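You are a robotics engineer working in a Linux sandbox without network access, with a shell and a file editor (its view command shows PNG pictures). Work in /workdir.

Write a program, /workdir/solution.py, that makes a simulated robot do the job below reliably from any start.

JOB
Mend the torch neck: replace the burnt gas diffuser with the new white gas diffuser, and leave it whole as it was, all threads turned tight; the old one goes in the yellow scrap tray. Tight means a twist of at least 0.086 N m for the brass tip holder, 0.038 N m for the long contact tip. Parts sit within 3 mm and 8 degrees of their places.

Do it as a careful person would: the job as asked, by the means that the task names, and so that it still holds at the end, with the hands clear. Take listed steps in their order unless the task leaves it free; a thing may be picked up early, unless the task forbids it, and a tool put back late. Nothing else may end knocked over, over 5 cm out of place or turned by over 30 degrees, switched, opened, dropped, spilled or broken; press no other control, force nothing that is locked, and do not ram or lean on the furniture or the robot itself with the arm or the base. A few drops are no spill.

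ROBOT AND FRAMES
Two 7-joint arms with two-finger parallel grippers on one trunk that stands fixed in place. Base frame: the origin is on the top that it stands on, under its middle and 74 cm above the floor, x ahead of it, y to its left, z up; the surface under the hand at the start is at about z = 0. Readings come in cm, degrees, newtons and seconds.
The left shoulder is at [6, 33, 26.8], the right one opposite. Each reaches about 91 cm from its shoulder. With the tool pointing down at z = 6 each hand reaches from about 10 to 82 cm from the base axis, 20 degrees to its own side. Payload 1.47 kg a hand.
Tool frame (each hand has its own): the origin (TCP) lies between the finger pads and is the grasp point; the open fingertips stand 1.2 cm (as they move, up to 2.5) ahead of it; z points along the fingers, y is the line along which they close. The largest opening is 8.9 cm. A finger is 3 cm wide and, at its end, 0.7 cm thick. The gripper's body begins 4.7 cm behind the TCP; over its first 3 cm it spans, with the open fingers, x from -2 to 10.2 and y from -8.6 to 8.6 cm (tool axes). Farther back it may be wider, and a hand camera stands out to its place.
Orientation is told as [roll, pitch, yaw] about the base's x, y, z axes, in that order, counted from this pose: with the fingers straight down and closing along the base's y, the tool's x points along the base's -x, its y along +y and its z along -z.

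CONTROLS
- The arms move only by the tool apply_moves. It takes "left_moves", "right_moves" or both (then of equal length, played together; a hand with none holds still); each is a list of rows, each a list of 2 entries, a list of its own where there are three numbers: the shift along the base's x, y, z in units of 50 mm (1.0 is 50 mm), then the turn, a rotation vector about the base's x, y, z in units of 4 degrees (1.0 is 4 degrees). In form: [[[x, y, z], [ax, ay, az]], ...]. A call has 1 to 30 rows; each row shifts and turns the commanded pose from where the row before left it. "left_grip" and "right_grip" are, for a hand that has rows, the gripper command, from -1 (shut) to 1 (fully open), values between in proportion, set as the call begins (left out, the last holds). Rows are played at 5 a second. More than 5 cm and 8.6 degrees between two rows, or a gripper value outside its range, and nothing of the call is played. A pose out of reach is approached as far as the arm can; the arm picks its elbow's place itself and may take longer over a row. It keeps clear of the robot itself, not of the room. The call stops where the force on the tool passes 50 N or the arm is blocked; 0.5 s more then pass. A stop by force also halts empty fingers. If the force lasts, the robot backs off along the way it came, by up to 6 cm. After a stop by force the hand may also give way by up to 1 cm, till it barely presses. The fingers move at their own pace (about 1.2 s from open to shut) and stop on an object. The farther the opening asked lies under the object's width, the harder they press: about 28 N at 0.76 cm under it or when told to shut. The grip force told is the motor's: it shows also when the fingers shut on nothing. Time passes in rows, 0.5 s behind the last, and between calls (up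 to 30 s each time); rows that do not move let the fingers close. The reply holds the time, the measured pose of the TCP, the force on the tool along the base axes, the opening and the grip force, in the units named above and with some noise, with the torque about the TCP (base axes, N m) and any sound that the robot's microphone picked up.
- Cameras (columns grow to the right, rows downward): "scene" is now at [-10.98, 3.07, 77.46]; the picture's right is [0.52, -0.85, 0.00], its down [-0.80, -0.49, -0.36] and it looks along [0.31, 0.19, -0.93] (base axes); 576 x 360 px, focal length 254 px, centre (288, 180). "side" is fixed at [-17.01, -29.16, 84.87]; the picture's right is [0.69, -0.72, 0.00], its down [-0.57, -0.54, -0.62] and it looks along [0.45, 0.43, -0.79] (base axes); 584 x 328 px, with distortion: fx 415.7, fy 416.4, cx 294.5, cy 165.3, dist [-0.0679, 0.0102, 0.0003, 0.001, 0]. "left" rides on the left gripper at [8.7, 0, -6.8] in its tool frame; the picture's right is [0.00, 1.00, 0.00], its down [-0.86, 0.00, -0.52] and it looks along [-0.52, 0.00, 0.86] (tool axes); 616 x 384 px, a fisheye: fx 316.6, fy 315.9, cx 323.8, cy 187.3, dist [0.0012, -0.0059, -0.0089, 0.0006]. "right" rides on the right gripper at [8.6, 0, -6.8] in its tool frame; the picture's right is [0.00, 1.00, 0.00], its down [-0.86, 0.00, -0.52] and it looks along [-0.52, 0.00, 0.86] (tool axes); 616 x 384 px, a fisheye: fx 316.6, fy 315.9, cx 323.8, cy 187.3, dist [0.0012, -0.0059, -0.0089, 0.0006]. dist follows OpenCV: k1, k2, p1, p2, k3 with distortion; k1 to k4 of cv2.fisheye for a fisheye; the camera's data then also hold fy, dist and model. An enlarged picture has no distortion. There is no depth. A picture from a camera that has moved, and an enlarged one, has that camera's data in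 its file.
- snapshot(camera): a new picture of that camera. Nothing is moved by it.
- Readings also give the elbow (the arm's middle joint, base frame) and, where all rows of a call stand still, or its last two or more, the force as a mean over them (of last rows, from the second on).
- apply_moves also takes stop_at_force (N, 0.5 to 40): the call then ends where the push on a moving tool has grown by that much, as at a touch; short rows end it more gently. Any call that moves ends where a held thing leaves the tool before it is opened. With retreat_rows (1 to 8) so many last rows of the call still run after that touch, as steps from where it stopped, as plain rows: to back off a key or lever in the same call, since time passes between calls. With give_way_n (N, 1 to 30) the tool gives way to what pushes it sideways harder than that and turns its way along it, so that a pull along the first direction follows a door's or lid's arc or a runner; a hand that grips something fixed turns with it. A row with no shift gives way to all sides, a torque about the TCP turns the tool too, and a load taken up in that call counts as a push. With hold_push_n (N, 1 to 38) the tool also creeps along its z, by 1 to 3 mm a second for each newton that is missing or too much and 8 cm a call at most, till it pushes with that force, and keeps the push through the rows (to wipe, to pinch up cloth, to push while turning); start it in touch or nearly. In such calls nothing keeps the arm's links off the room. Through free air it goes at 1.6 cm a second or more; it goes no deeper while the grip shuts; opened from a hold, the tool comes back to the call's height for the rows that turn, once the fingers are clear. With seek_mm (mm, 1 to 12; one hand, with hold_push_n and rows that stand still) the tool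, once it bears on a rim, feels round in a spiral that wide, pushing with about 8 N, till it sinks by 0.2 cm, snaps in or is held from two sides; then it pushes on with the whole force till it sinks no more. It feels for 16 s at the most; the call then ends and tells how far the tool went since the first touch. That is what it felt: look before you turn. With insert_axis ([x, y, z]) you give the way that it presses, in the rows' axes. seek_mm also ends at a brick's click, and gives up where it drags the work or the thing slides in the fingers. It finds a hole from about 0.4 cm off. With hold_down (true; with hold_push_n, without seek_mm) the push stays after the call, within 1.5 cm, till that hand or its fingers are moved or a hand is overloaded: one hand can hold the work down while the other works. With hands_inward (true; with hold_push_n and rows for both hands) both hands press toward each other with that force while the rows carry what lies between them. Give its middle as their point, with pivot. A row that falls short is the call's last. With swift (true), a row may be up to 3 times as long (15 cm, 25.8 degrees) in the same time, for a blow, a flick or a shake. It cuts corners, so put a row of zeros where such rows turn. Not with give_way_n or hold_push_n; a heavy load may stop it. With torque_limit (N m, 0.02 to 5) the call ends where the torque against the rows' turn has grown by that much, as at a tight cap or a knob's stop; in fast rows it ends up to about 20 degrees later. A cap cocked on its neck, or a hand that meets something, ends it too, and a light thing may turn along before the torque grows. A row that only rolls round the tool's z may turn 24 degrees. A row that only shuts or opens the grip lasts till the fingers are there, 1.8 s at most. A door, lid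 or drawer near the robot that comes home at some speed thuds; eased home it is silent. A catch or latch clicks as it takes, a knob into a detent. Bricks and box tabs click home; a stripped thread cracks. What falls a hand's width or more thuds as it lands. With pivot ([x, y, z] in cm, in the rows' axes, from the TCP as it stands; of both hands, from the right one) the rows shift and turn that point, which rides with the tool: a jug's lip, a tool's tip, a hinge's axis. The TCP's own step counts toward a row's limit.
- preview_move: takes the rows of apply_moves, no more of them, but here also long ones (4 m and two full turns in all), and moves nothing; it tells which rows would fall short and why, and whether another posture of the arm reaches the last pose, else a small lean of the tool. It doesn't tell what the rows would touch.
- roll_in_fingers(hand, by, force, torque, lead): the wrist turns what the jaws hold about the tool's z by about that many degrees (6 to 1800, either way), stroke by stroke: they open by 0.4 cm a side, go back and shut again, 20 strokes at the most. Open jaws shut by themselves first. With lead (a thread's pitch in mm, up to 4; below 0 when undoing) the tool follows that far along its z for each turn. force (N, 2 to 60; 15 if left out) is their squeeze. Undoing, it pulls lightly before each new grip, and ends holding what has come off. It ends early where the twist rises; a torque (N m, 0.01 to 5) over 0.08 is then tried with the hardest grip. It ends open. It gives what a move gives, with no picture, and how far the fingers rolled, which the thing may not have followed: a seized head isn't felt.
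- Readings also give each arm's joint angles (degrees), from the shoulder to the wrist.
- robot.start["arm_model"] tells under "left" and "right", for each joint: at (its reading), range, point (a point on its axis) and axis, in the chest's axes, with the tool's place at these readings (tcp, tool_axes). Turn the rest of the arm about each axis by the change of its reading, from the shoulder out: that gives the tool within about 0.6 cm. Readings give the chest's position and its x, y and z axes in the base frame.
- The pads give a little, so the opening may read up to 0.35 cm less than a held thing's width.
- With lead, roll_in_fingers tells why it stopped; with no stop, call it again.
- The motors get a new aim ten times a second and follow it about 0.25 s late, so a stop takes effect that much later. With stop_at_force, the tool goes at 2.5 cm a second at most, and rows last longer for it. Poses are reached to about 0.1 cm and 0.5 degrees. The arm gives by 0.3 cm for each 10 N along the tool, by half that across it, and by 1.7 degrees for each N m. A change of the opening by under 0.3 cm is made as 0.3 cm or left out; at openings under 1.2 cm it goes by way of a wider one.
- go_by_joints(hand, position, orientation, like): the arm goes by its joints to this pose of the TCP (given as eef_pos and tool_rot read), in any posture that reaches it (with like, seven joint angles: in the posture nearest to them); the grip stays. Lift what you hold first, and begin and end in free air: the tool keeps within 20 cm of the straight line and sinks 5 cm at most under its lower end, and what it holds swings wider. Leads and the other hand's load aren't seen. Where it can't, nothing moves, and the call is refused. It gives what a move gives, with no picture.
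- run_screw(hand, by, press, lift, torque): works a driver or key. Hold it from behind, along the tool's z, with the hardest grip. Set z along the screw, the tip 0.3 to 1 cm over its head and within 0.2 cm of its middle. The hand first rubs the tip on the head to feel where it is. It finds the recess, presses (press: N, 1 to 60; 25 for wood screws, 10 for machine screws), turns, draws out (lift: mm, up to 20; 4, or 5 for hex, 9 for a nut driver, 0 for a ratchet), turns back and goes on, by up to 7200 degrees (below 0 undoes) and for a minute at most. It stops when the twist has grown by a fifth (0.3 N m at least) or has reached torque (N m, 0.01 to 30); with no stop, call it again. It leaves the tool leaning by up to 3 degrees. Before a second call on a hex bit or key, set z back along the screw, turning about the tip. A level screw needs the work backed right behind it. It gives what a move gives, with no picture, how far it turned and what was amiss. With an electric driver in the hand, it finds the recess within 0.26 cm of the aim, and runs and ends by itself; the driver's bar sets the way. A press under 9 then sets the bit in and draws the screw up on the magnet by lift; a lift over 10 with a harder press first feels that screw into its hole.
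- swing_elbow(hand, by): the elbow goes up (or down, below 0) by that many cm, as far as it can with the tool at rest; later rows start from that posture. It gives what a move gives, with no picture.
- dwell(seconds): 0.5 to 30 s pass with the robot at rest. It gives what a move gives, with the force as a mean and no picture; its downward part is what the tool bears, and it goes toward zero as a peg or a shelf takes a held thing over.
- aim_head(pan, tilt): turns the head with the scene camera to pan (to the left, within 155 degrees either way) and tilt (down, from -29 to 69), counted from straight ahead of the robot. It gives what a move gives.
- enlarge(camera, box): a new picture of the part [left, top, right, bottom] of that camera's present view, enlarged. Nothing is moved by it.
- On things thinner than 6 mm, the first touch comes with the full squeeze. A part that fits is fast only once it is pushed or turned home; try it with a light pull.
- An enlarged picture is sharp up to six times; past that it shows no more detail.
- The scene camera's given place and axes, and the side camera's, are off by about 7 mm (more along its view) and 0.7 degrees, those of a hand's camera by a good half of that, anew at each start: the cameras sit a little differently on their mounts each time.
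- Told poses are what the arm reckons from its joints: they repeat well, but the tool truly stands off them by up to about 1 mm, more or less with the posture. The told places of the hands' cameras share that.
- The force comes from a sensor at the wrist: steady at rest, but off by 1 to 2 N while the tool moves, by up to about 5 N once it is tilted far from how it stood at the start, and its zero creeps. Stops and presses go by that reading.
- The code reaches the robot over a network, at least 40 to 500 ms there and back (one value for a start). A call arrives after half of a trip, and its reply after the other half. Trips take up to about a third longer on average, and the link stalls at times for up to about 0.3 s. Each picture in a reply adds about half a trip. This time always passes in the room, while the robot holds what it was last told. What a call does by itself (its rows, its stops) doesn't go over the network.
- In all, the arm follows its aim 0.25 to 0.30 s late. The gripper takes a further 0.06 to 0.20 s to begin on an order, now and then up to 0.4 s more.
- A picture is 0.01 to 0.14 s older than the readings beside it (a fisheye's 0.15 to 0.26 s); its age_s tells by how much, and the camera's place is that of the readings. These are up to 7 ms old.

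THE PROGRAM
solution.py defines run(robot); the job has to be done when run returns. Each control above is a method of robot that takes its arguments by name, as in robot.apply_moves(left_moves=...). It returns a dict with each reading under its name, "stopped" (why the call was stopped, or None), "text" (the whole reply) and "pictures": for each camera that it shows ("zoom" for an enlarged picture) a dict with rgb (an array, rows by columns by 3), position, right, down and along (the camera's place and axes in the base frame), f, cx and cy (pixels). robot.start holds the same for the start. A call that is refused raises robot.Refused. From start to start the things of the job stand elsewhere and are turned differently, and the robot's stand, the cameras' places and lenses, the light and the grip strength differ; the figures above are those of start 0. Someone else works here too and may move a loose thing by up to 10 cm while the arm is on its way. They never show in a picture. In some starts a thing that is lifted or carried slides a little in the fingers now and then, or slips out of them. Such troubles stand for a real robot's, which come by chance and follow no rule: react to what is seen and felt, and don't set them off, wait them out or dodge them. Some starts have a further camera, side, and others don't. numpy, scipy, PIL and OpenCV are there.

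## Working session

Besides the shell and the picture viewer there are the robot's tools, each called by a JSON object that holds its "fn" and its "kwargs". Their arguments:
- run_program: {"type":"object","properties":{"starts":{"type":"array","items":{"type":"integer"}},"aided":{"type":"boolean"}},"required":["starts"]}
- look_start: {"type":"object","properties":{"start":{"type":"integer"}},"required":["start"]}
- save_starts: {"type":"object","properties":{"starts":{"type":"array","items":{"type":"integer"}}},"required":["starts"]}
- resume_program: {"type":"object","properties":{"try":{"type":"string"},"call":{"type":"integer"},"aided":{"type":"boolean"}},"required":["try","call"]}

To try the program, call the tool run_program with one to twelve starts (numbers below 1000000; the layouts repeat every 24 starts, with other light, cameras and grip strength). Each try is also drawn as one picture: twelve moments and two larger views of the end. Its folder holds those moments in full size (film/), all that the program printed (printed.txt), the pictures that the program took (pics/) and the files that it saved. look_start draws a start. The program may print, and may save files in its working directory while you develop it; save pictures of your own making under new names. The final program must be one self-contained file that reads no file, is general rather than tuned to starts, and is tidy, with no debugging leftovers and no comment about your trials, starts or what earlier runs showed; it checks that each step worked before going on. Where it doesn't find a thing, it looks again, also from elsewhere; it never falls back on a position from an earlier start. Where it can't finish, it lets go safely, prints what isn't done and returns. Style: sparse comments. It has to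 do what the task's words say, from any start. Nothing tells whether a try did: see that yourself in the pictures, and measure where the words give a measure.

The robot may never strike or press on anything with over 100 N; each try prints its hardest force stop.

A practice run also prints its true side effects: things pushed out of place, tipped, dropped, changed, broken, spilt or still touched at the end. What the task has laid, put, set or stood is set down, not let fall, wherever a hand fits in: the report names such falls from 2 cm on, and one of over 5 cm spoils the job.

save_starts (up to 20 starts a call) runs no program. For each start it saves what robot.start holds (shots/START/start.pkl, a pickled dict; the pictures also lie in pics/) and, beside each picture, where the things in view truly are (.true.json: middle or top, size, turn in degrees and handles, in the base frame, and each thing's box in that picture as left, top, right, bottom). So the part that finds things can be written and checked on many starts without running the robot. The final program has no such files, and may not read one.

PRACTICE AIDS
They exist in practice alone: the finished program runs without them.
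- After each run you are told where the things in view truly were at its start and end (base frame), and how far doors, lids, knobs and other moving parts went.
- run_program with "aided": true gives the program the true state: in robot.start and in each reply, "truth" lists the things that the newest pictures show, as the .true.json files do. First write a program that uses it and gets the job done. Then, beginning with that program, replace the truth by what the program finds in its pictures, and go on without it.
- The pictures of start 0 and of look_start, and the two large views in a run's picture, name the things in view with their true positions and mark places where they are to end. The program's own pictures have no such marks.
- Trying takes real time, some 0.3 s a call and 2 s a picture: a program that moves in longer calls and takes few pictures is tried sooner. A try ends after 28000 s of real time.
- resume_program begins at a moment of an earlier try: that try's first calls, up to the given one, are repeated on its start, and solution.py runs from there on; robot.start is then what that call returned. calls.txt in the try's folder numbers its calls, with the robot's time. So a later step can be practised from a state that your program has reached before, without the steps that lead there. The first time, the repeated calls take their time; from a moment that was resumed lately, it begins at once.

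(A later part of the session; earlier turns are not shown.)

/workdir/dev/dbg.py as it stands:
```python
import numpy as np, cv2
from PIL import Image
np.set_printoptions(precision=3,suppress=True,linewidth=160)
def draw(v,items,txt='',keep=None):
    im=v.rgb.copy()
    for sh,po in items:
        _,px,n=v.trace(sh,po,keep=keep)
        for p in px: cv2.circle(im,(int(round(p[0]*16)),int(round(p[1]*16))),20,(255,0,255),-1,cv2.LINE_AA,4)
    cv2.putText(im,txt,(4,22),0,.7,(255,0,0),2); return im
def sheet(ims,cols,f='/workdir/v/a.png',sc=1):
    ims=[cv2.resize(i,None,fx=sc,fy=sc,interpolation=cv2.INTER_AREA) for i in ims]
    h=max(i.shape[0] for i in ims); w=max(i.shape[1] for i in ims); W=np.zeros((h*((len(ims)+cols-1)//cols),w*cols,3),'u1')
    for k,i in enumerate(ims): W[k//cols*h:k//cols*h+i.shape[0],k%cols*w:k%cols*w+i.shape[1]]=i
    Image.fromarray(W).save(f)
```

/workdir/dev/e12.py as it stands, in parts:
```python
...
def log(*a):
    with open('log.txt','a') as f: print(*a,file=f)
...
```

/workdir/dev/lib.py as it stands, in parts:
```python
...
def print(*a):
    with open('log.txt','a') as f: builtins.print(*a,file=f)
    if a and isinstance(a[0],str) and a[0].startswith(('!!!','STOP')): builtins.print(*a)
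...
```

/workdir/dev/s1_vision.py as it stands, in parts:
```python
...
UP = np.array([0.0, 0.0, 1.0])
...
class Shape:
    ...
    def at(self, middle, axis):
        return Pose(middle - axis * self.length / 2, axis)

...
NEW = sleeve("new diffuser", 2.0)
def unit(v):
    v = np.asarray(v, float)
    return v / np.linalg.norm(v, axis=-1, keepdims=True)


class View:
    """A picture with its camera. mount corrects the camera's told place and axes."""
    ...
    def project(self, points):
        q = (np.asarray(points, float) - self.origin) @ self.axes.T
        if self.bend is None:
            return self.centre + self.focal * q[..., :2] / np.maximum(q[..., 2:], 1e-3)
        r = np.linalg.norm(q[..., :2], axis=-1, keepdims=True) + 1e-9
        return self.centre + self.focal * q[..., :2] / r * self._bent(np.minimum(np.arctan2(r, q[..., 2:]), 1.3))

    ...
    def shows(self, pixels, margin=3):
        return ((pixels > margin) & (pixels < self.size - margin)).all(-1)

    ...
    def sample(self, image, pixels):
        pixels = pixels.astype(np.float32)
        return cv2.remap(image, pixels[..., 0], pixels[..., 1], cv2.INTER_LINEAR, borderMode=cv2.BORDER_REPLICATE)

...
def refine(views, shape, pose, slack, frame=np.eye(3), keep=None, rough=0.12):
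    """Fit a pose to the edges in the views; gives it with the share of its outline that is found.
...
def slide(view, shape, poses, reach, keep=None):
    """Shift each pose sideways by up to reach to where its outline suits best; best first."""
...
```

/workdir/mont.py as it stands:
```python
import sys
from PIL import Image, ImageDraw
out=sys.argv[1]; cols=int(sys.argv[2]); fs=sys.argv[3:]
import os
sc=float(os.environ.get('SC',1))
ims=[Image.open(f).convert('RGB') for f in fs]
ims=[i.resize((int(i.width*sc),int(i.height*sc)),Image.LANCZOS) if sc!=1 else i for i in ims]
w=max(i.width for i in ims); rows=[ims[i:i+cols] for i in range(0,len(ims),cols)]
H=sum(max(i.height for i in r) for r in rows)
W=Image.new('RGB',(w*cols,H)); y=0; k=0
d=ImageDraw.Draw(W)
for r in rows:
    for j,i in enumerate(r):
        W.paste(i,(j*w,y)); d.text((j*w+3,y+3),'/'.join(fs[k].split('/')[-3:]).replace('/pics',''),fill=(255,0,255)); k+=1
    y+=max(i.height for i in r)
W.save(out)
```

View /workdir/v/a.png

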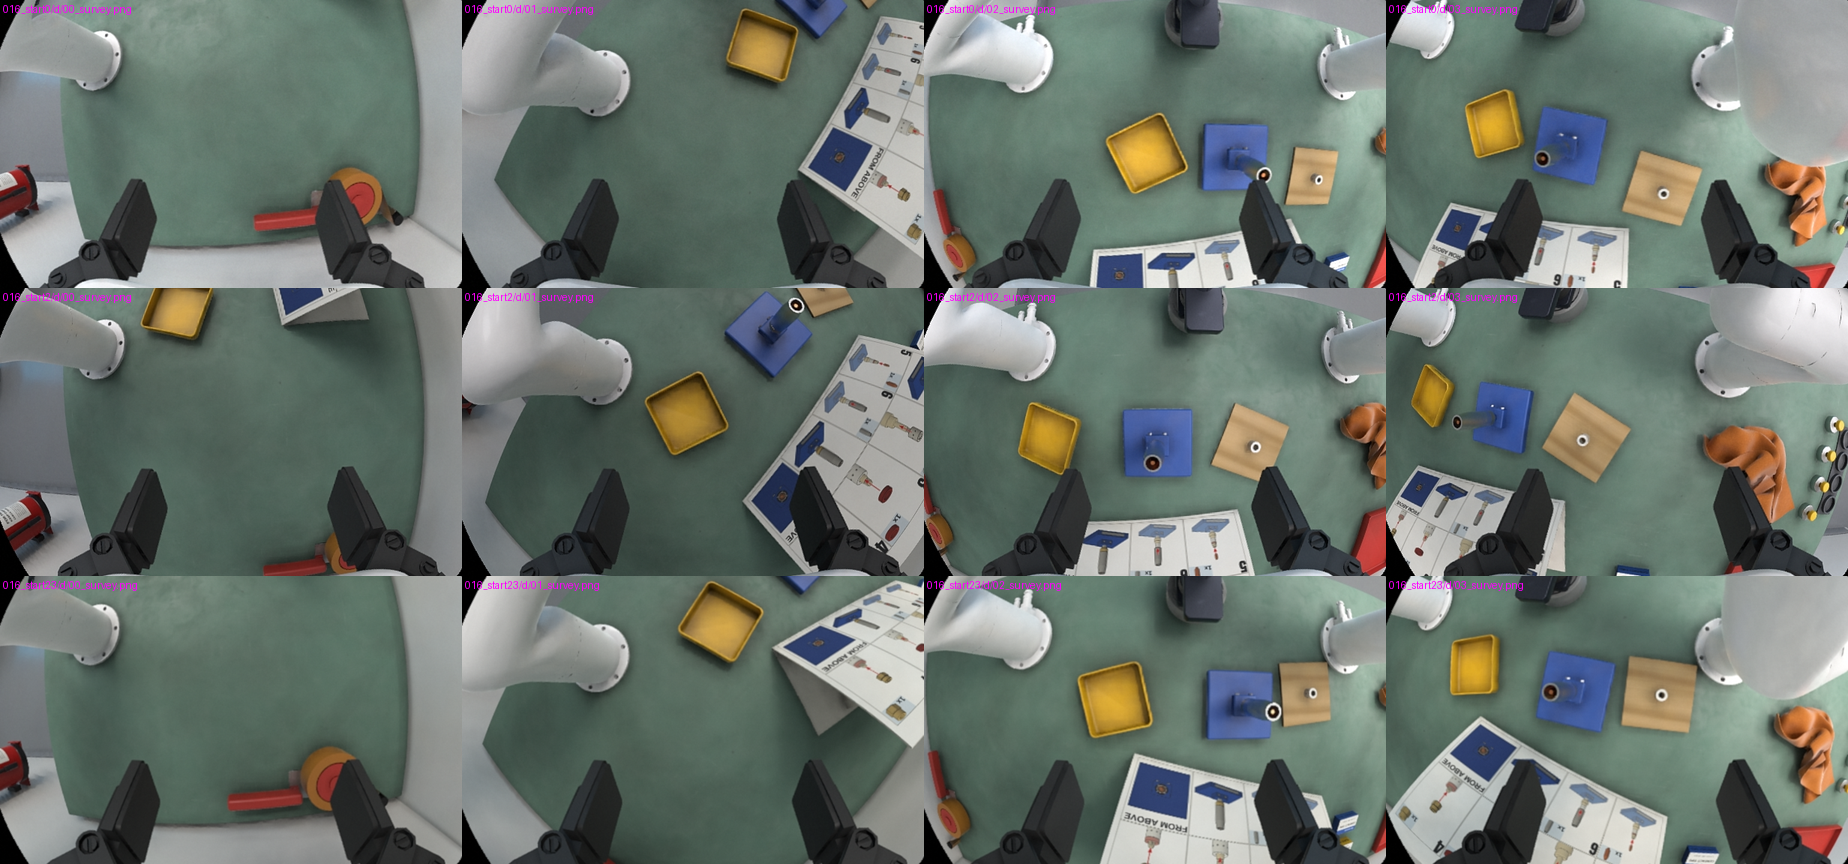

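View /workdir/v/b.png

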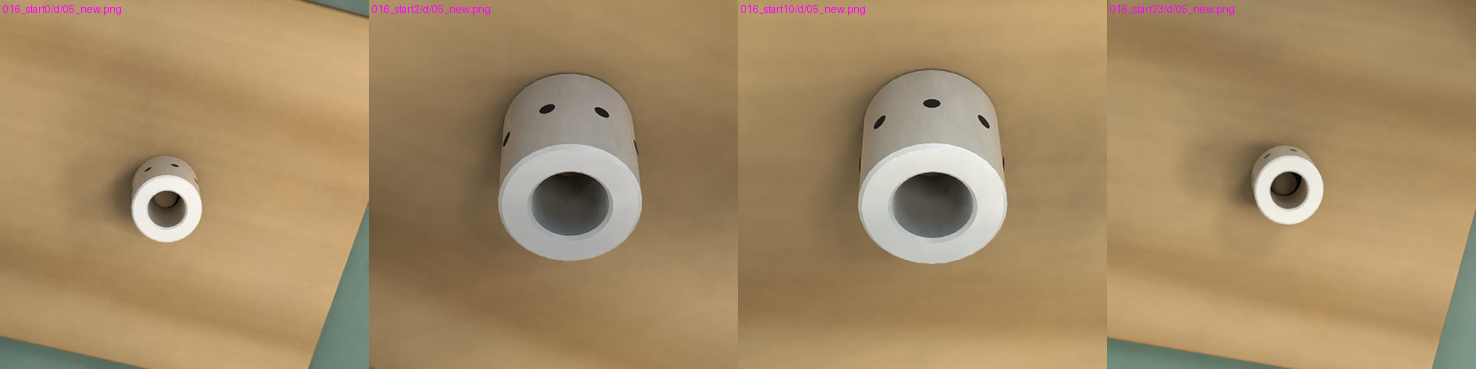

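```bash
cd /workdir; for s in 0 23; do sed -n 1,10p runs/016_start$s/log.txt | cut -c1-190; done; echo; python3 - <<'E'
import re,glob,numpy as np
for f in sorted(glob.glob('runs/016_*/log.txt')):
    for i,l in enumerate(open(f)):
        m=re.search(r'err \[(.*?)\] \[(.*?)\]',l); e=np.array(m[1].split(),float); a=np.array(m[2].split(),float)
        if np.abs(e).max()>.3 or np.abs(a).max()>2: print(f[5:16],i,l[:150].strip())
E
cat > dev/t5.py <<'E'
import sys; sys.path.insert(0,'dev')
from s1_vision import *
from dbg import *
import pickle
for s in(2,10):
    d=pickle.load(open(f'runs/016_start{s}/data.pkl','rb'))[5]; v=View(d['cam'],np.zeros(6))
    c=np.array([t for t in d['truth'] if 'white' in t['name']][0]['centre'])
    p=slide(v,NEW,[NEW.at(c,UP)],1)[0]; p,q=refine([v],NEW,p,[1,1,1,0,0,0]); print(p.foot,q)
    e=unit((v.origin-p.foot)*[1,1,0]); t=np.linspace(-1,1,80); ring=.975*(np.cos(t)[:,None]*e+np.sin(t)[:,None]*np.cross(UP,e))
    hs=np.arange(.6,1.4,.02); dark=np.array([(v.sample(v.tone,v.project(p.foot+ring+h*UP)[None])[0].mean(1)<130).sum() for h in hs]); print((hs*dark).sum()/dark.sum())
E
python3 dev/t5.py
```

```text
[30 55 36] [  0.   0. 343.] err [-0.02  0.03 -0.05] [ 0.1 -0.2 -0.1] [-71.1, -31.8, 20.3, 122.4, 10.7, 87.8, 108.3] None
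[46.2 -0.  34.4] [0. 0. 0.] err [0. 0. 0.] [0. 0. 0.] [28.9, 8.7, 11.6, 87.6, -1.7, 83.9, -139.5] None
[ 34 -52  32] [  0.  25. -94.] err [-0.06 -0.14  0.1 ] [ 0.3  0.  -0. ] [-7.9, -18.4, -34.0, 117.6, 10.3, 92.2, -125.8] None
[ 28 -28  32] [  0.  25. -47.] err [ 0.    0.01 -0.08] [-0.4 -0.1 -0. ] [8.5, -36.6, -10.2, 133.9, 12.2, 99.3, -131.6] None
[22 -5 32] [ 0. 25.  0.] err [0.06 0.02 0.  ] [0.  0.  0.2] [32.4, -17.7, 11.8, 119.4, 20.4, 96.7, -138.3] None
[22 18 32] [ 0. 25. 13.] err [-0.01 -0.02 -0.05] [ 0.   0.3 -0.3] [46.7, 26.9, 24.1, 69.1, 10.6, 99.8, -121.9] None
[29.  26.3 21.9] [0. 0. 9.] err [-1.1 -1.3  1.6] [0.  3.8 0.6] [55.1, 33.6, 19.5, 70.9, -7.4, 78.9, -116.3] None
[29.  26.3  7.9] [0. 0. 9.] err [-1.09 -1.3  15.49] [0.1 3.8 0.6] [55.0, 33.5, 19.5, 71.2, -7.4, 78.7, -116.2] None
[29.  26.3 26.9] [0. 0. 9.] err [ 0.06  0.01 -0.03] [ 0.  -0.2  0.1] [57.8, 36.0, 18.4, 61.6, -10.9, 83.9, -114.8] None
[23.8 -7.9 26.4] [ 0.  0. -5.] err [-0.08 -0.04 -0.08] [ 0.2  0.1 -0.1] [42.7, -34.4, 9.7, 141.5, 5.9, 72.4, -125.7] None
[30 55 36] [  0.   0. 343.] err [ 0.   -0.04  0.02] [-0.2 -0.1  0.2] [-35.0, -29.3, -5.5, 122.4, -2.5, 86.8, 123.0] None
[39.1 -1.2 41.5] [0. 0. 0.] err [ 0.    0.   -0.01] [0. 0. 0.] [39.4, -1.2, 4.3, 87.5, 0.1, 93.8, -136.4] None
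[ 34 -52  32] [  0.  25. -94.] err [ 0.1  -0.13  0.  ] [ 0.1  0.1 -0. ] [3.8, -21.0, -43.1, 117.5, 7.1, 91.6, -122.1] None
[ 28 -28  32] [  0.  25. -47.] err [-0.06  0.11 -0.05] [-0.1  0.  -0. ] [19.5, -38.7, -17.9, 134.4, 8.9, 98.0, -125.9] None
[22 -5 32] [ 0. 25.  0.] err [-0.02  0.   -0.01] [ 0.   0.2 -0.1] [43.6, -17.5, 2.2, 119.7, 18.4, 95.8, -135.5] None
[22 18 32] [ 0. 25. 13.] err [ 0.05 -0.11  0.01] [ 0.1 -0.1  0.3] [53.8, 25.6, 13.6, 69.2, 14.4, 100.4, -125.2] None
[16.9 22.5 21.9] [ 0.  0. 19.] err [ 2.27 -2.03  4.48] [ 0.  11.1 -2.7] [60.5, 20.4, 14.6, 84.7, 4.5, 81.3, -122.5] None
[16.9 22.5  7.9] [ 0.  0. 19.] err [ 2.09 -1.86 17.1 ] [-0.2 10.  -2.7] [61.0, 20.5, 14.7, 86.9, 3.5, 78.6, -122.0] None
[16.9 22.5 26.9] [ 0.  0. 19.] err [ 2.09 -1.88 -1.92] [-0.2 10.1 -2.8] [61.0, 20.4, 14.7, 87.0, 3.5, 78.6, -122.0] None
[ 18.6 -13.6  26.4] [ 0.  0. -3.] err [-0.04  0.01 -0.08] [ 0.2 -0.1  0.2] [52.2, -51.6, 3.5, 151.2, 2.8, 80.1, -123.3] None

016_start0/ 6 [29.  26.3 21.9] [0. 0. 9.] err [-1.1 -1.3  1.6] [0.  3.8 0.6] [55.1, 33.6, 19.5, 70.9, -7.4, 78.9, -116.3] None
016_start0/ 7 [29.  26.3  7.9] [0. 0. 9.] err [-1.09 -1.3  15.49] [0.1 3.8 0.6] [55.0, 33.5, 19.5, 71.2, -7.4, 78.7, -116.2] None
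016_start0/ 33 [ 40. -52.   4.] [   0.   60. -119.] err [-0.05 -0.04 10.81] [-0.3  0.1 -0.4] [-17.3, 17.0, -42.2, 127.2, 57.3, 90.6, -150.5] stopped in row 1 (right
016_start0/ 34 [ 40. -52.   7.] [   0.  -30. -119.] err [0.11 0.08 4.45] [-0.2 90.1 -0.3] [-18.7, 22.3, -40.3, 127.1, 60.2, 89.6, -154.9] stopped in row 3 (right han
016_start10 15 [ 40. -52.   4.] [   0.   60. -209.] err [ 0.08 -0.01  1.86] [ 0.2 -0.5 -0.1] [39.5, -71.8, -111.3, 166.2, -174.9, 49.3, 94.7] None
016_start11 15 [ 40. -52.   4.] [   0.   60. -209.] err [ 0.03 -0.04  1.79] [ 0.3 -0.2  0.2] [36.7, -77.7, -114.2, 166.3, -175.8, 49.6, 87.7] None
016_start13 15 [ 40. -52.   4.] [   0.   60. -209.] err [-0.08 -0.01  2.19] [ 0.1  0.3 -0.2] [43.8, -57.8, -105.7, 166.4, -176.1, 48.0, 111.8] None
016_start17 15 [ 40. -52.   4.] [   0.   60. -209.] err [ 0.07 -0.03  1.68] [ 0.7 -0.4  0.3] [39.0, -73.5, -112.4, 166.2, -175.5, 49.8, 92.8] None
016_start2/ 15 [ 40. -52.   4.] [   0.   60. -209.] err [ 0.15 -0.03  1.75] [ 0.4 -0.4  0.2] [39.8, -71.8, -111.5, 166.0, -175.3, 49.4, 94.8] None
016_start21 33 [ 40. -52.   4.] [   0.   60. -119.] err [0.08 0.   9.79] [-0.4 -0.1 -0.4] [-9.4, 21.7, -50.8, 126.7, 60.5, 93.4, -153.3] stopped in row 1 (right hand
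016_start21 34 [ 40. -52.   7.] [   0.  -30. -119.] err [0.24 0.23 2.93] [ 0.  90.4  0.5] [-12.4, 28.2, -47.0, 126.1, 63.9, 93.4, -158.6] stopped in row 4 (right han
016_start22 15 [ 40. -52.   4.] [   0.   60. -209.] err [ 0.06 -0.06  2.33] [ 0.1 -0.1 -0.2] [47.0, -47.4, -101.4, 165.9, -175.2, 46.8, 123.5] None
016_start23 6 [16.9 22.5 21.9] [ 0.  0. 19.] err [ 2.27 -2.03  4.48] [ 0.  11.1 -2.7] [60.5, 20.4, 14.6, 84.7, 4.5, 81.3, -122.5] None
016_start23 7 [16.9 22.5  7.9] [ 0.  0. 19.] err [ 2.09 -1.86 17.1 ] [-0.2 10.  -2.7] [61.0, 20.5, 14.7, 86.9, 3.5, 78.6, -122.0] None
016_start23 8 [16.9 22.5 26.9] [ 0.  0. 19.] err [ 2.09 -1.88 -1.92] [-0.2 10.1 -2.8] [61.0, 20.4, 14.7, 87.0, 3.5, 78.6, -122.0] None
016_start23 15 [ 40. -52.   4.] [   0.   60. -209.] err [0.06 0.02 1.86] [ 0.  -0.6 -0.3] [39.6, -71.4, -111.0, 166.3, -174.7, 49.4, 95.3] None
016_start23 33 [ 40. -52.   4.] [   0.   60. -119.] err [-0.01  0.07  5.64] [0.  0.2 0.2] [-4.6, 34.0, -56.6, 125.8, 67.8, 98.9, -161.2] stopped in row 3 (right hand
016_start23 34 [ 40. -52.   7.] [   0.  -30. -119.] err [-0.03  0.04  2.53] [ 0.  90.2  0.1] [-4.7, 34.1, -56.5, 125.9, 67.9, 98.8, -161.3] stopped in row 2 (right h
016_start3/ 33 [ 40. -52.   4.] [   0.   60. -119.] err [-6.000e-02 -1.000e-02  1.003e+01] [-0.5 -0.1 -0.2] [-13.0, 19.7, -46.8, 126.9, 58.8, 92.0, -152.3] stopped i
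016_start7/ 15 [ 40. -52.   4.] [   0.   60. -209.] err [-0.06 -0.07  2.43] [0.4 0.1 0.3] [44.8, -52.2, -102.8, 166.2, -175.5, 46.8, 117.7] None
[25.036 10.476  0.505] 0.9165921807289124
0.960985915492958
[25.259  7.691  0.979] 0.9179745316505432
0.9494949494949498
```

```bash
cd /workdir; sed -n 34,35p runs/016_start0/log.txt | cut -c120-600; sed -n 34,35p runs/016_start3/log.txt | cut -c120-600; cat > dev/t6.py <<'E'
import sys; sys.path.insert(0,'dev')
from s1_vision import *
from dbg import *
import pickle
ims=[]
X,Y=np.meshgrid(np.arange(75,-15,-.25),np.arange(50,-95,-.25),indexing='ij')
G=np.stack([X,Y,0*X],-1)
for s in(0,2,23):
    D=pickle.load(open(f'runs/016_start{s}/data.pkl','rb'))
    for d in D[:3:2]:
        v=View(d['cam'],np.zeros(6)); px=v.project(G); im=v.sample(v.rgb,px)*v.shows(px)[...,None]
        im=np.ascontiguousarray(im.astype('u1'))
        for x in range(-10,80,10): cv2.line(im,(0,int((75-x)*4)),(600,int((75-x)*4)),(255,255,0) if x==0 else (90,90,90),1)
        for y in range(-90,50,10): cv2.line(im,(int((50-y)*4),0),(int((50-y)*4),400),(255,255,0) if y==0 else (90,90,90),1)
        ims.append(im)
sheet([ims[i] for i in(0,2,4,1,3,5)],3)
E
python3 dev/t6.py; python3 mont.py v/b.png 3 shots/0/pics/*scene.png shots/0/pics/*side.png shots/3/pics/*scene.png shots/21/pics/*scene.png shots/23/pics/*scene.png shots/2/pics/*scene.png
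```

```text
150.5] stopped in row 1 (right hand): the arm was blocked; the commanded pose is now the measured one
.9] stopped in row 3 (right hand): the arm was blocked; the commanded pose is now the measured one
, 58.8, 92.0, -152.3] stopped in row 1 (right hand): the arm was blocked; the commanded pose is now the measured one
54.0] None
```

View /workdir/v/a.png

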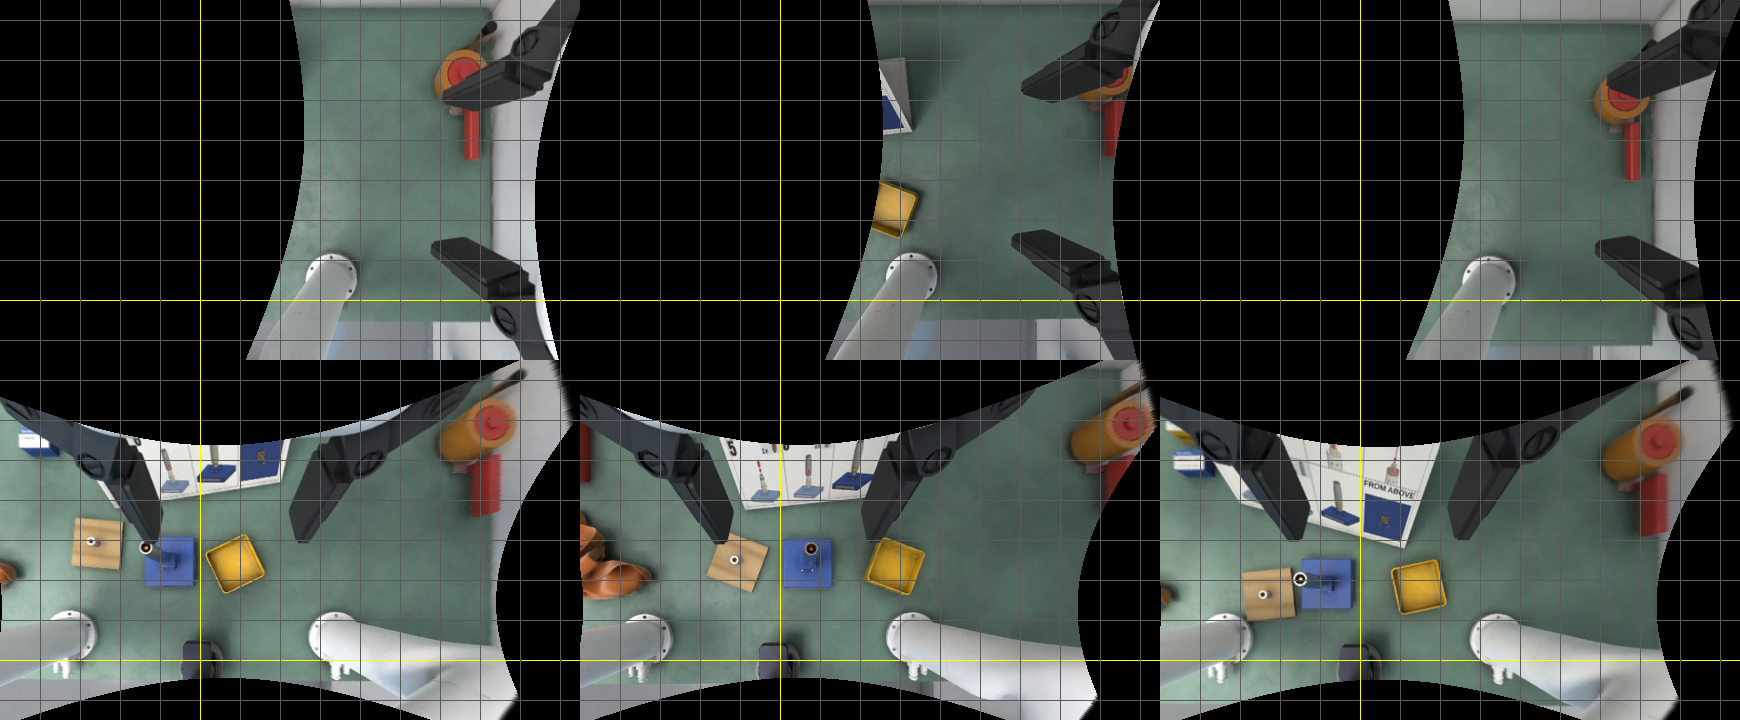

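View /workdir/v/b.png

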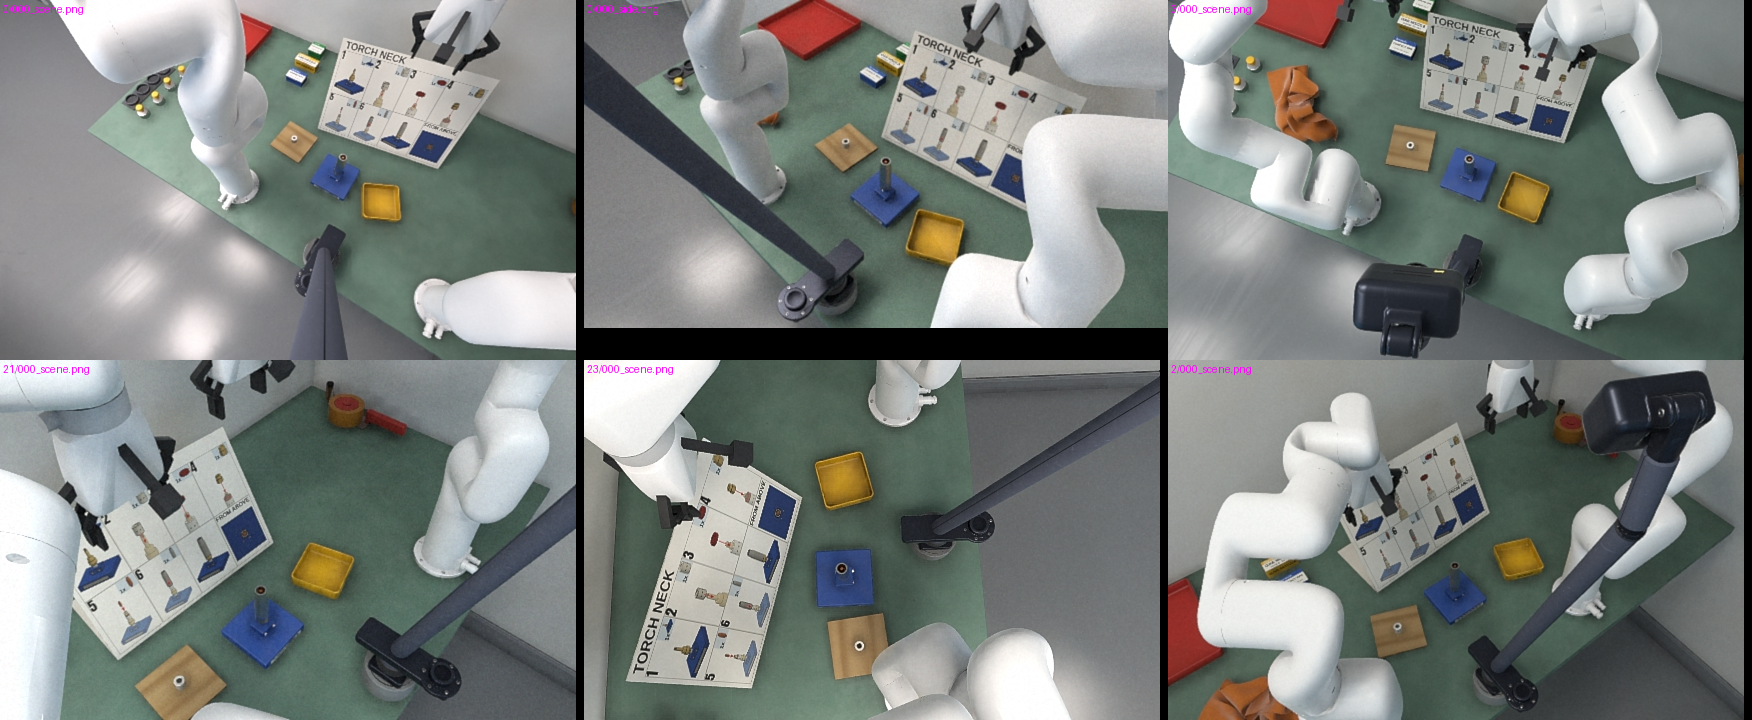

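```bash
cd /workdir; cat > dev/t7.py <<'E'
import sys; sys.path.insert(0,'dev')
from s1_vision import *
from dbg import *
import pickle,glob
from collections import defaultdict
St=defaultdict(list)
for f in sorted(glob.glob('runs/016_*/data.pkl')):
    D=pickle.load(open(f,'rb')); T={t['name']:t for d in D[:4] for t in d['truth']}
    for k,d in enumerate(D[:4]):
        v=View(d['cam'],np.zeros(6)); im=np.log(cv2.GaussianBlur(v.rgb.astype('f4'),(0,0),1)+4)
        ab=np.dstack([im[...,0]-im[...,1],im[...,2]-im[...,1],im[...,1]])
        green=(ab[...,0]<-.1)&(ab[...,1]<-.02)&(ab[...,0]>-.6); m=np.median(ab[green],0); St['matabs'].append(m[None]); ab-=m
        def add(n,c,z,rs):
            t=np.linspace(0,6.28,30); P=np.vstack([np.c_[c[0]+r*np.cos(t),c[1]+r*np.sin(t),z+0*t] for r in rs]); px=v.project(P)
            ok=v.shows(px)&(px[:,1]<230)
            if ok.all(): St[n].append(v.sample(ab,px[None])[0])
        if k>=2:
            add('tray',T['yellow scrap tray']['centre'],1.4,(1,3,4.3)) if k==2 else None; add('board',T['spares board']['centre'],.9,(3,5)); add('plate',T['torch neck stand']['centre'],1.5,(4,5.3))
            L=T['leaflet']; y=np.radians(L['yaw']); n=np.array([-np.sin(y),np.cos(y),0]); e=np.array([np.cos(y),np.sin(y),0])
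            P=np.array(L['centre'])*[1,1,0]-8.8*n+[0,0,1]+np.linspace(-18,18,40)[:,None]*e; px=v.project(P); c=v.sample(ab,px[None])[0]; St['leaf'].append(c[(c[:,2]>-.3)&v.shows(px)])
        if k==0: add('mat',(35,-45),0,(3,6,9))
        if k==2: add('mat2',(15,-5),0,(1,2))
for n,l in St.items():
    a=np.vstack(l); print(n,len(a),*[np.percentile(a[:,i],[2,15,50,85,98]).round(2) for i in range(3)])
E
python3 dev/t7.py
```

```text
matabs 48 [-0.24 -0.22 -0.2  -0.18 -0.14] [-0.15 -0.13 -0.11 -0.1  -0.09] [4.54 4.64 4.82 4.87 4.97]
mat 1080 [-0.01  0.    0.02  0.03  0.04] [-0.01 -0.    0.    0.01  0.01] [-0.04 -0.01  0.03  0.1   0.14]
leaf 758 [0.12 0.17 0.19 0.2  0.21] [0.06 0.07 0.08 0.1  0.21] [-0.04  0.21  0.41  0.52  0.59]
mat2 720 [-0.01  0.01  0.02  0.03  0.04] [-0.01 -0.01 -0.    0.    0.01] [-0.17 -0.01  0.04  0.08  0.14]
tray 270 [0.44 0.45 0.45 0.47 0.48] [-1.24 -1.19 -1.06 -0.95 -0.85] [-0.16  0.01  0.22  0.33  0.41]
plate 540 [-0.21 -0.17 -0.13 -0.02  0.17] [0.15 0.52 0.64 0.68 0.7 ] [-0.56 -0.45 -0.35 -0.25 -0.03]
board 360 [0.35 0.36 0.37 0.39 0.41] [-0.28 -0.25 -0.22 -0.2  -0.18] [0.03 0.13 0.23 0.31 0.37]
```

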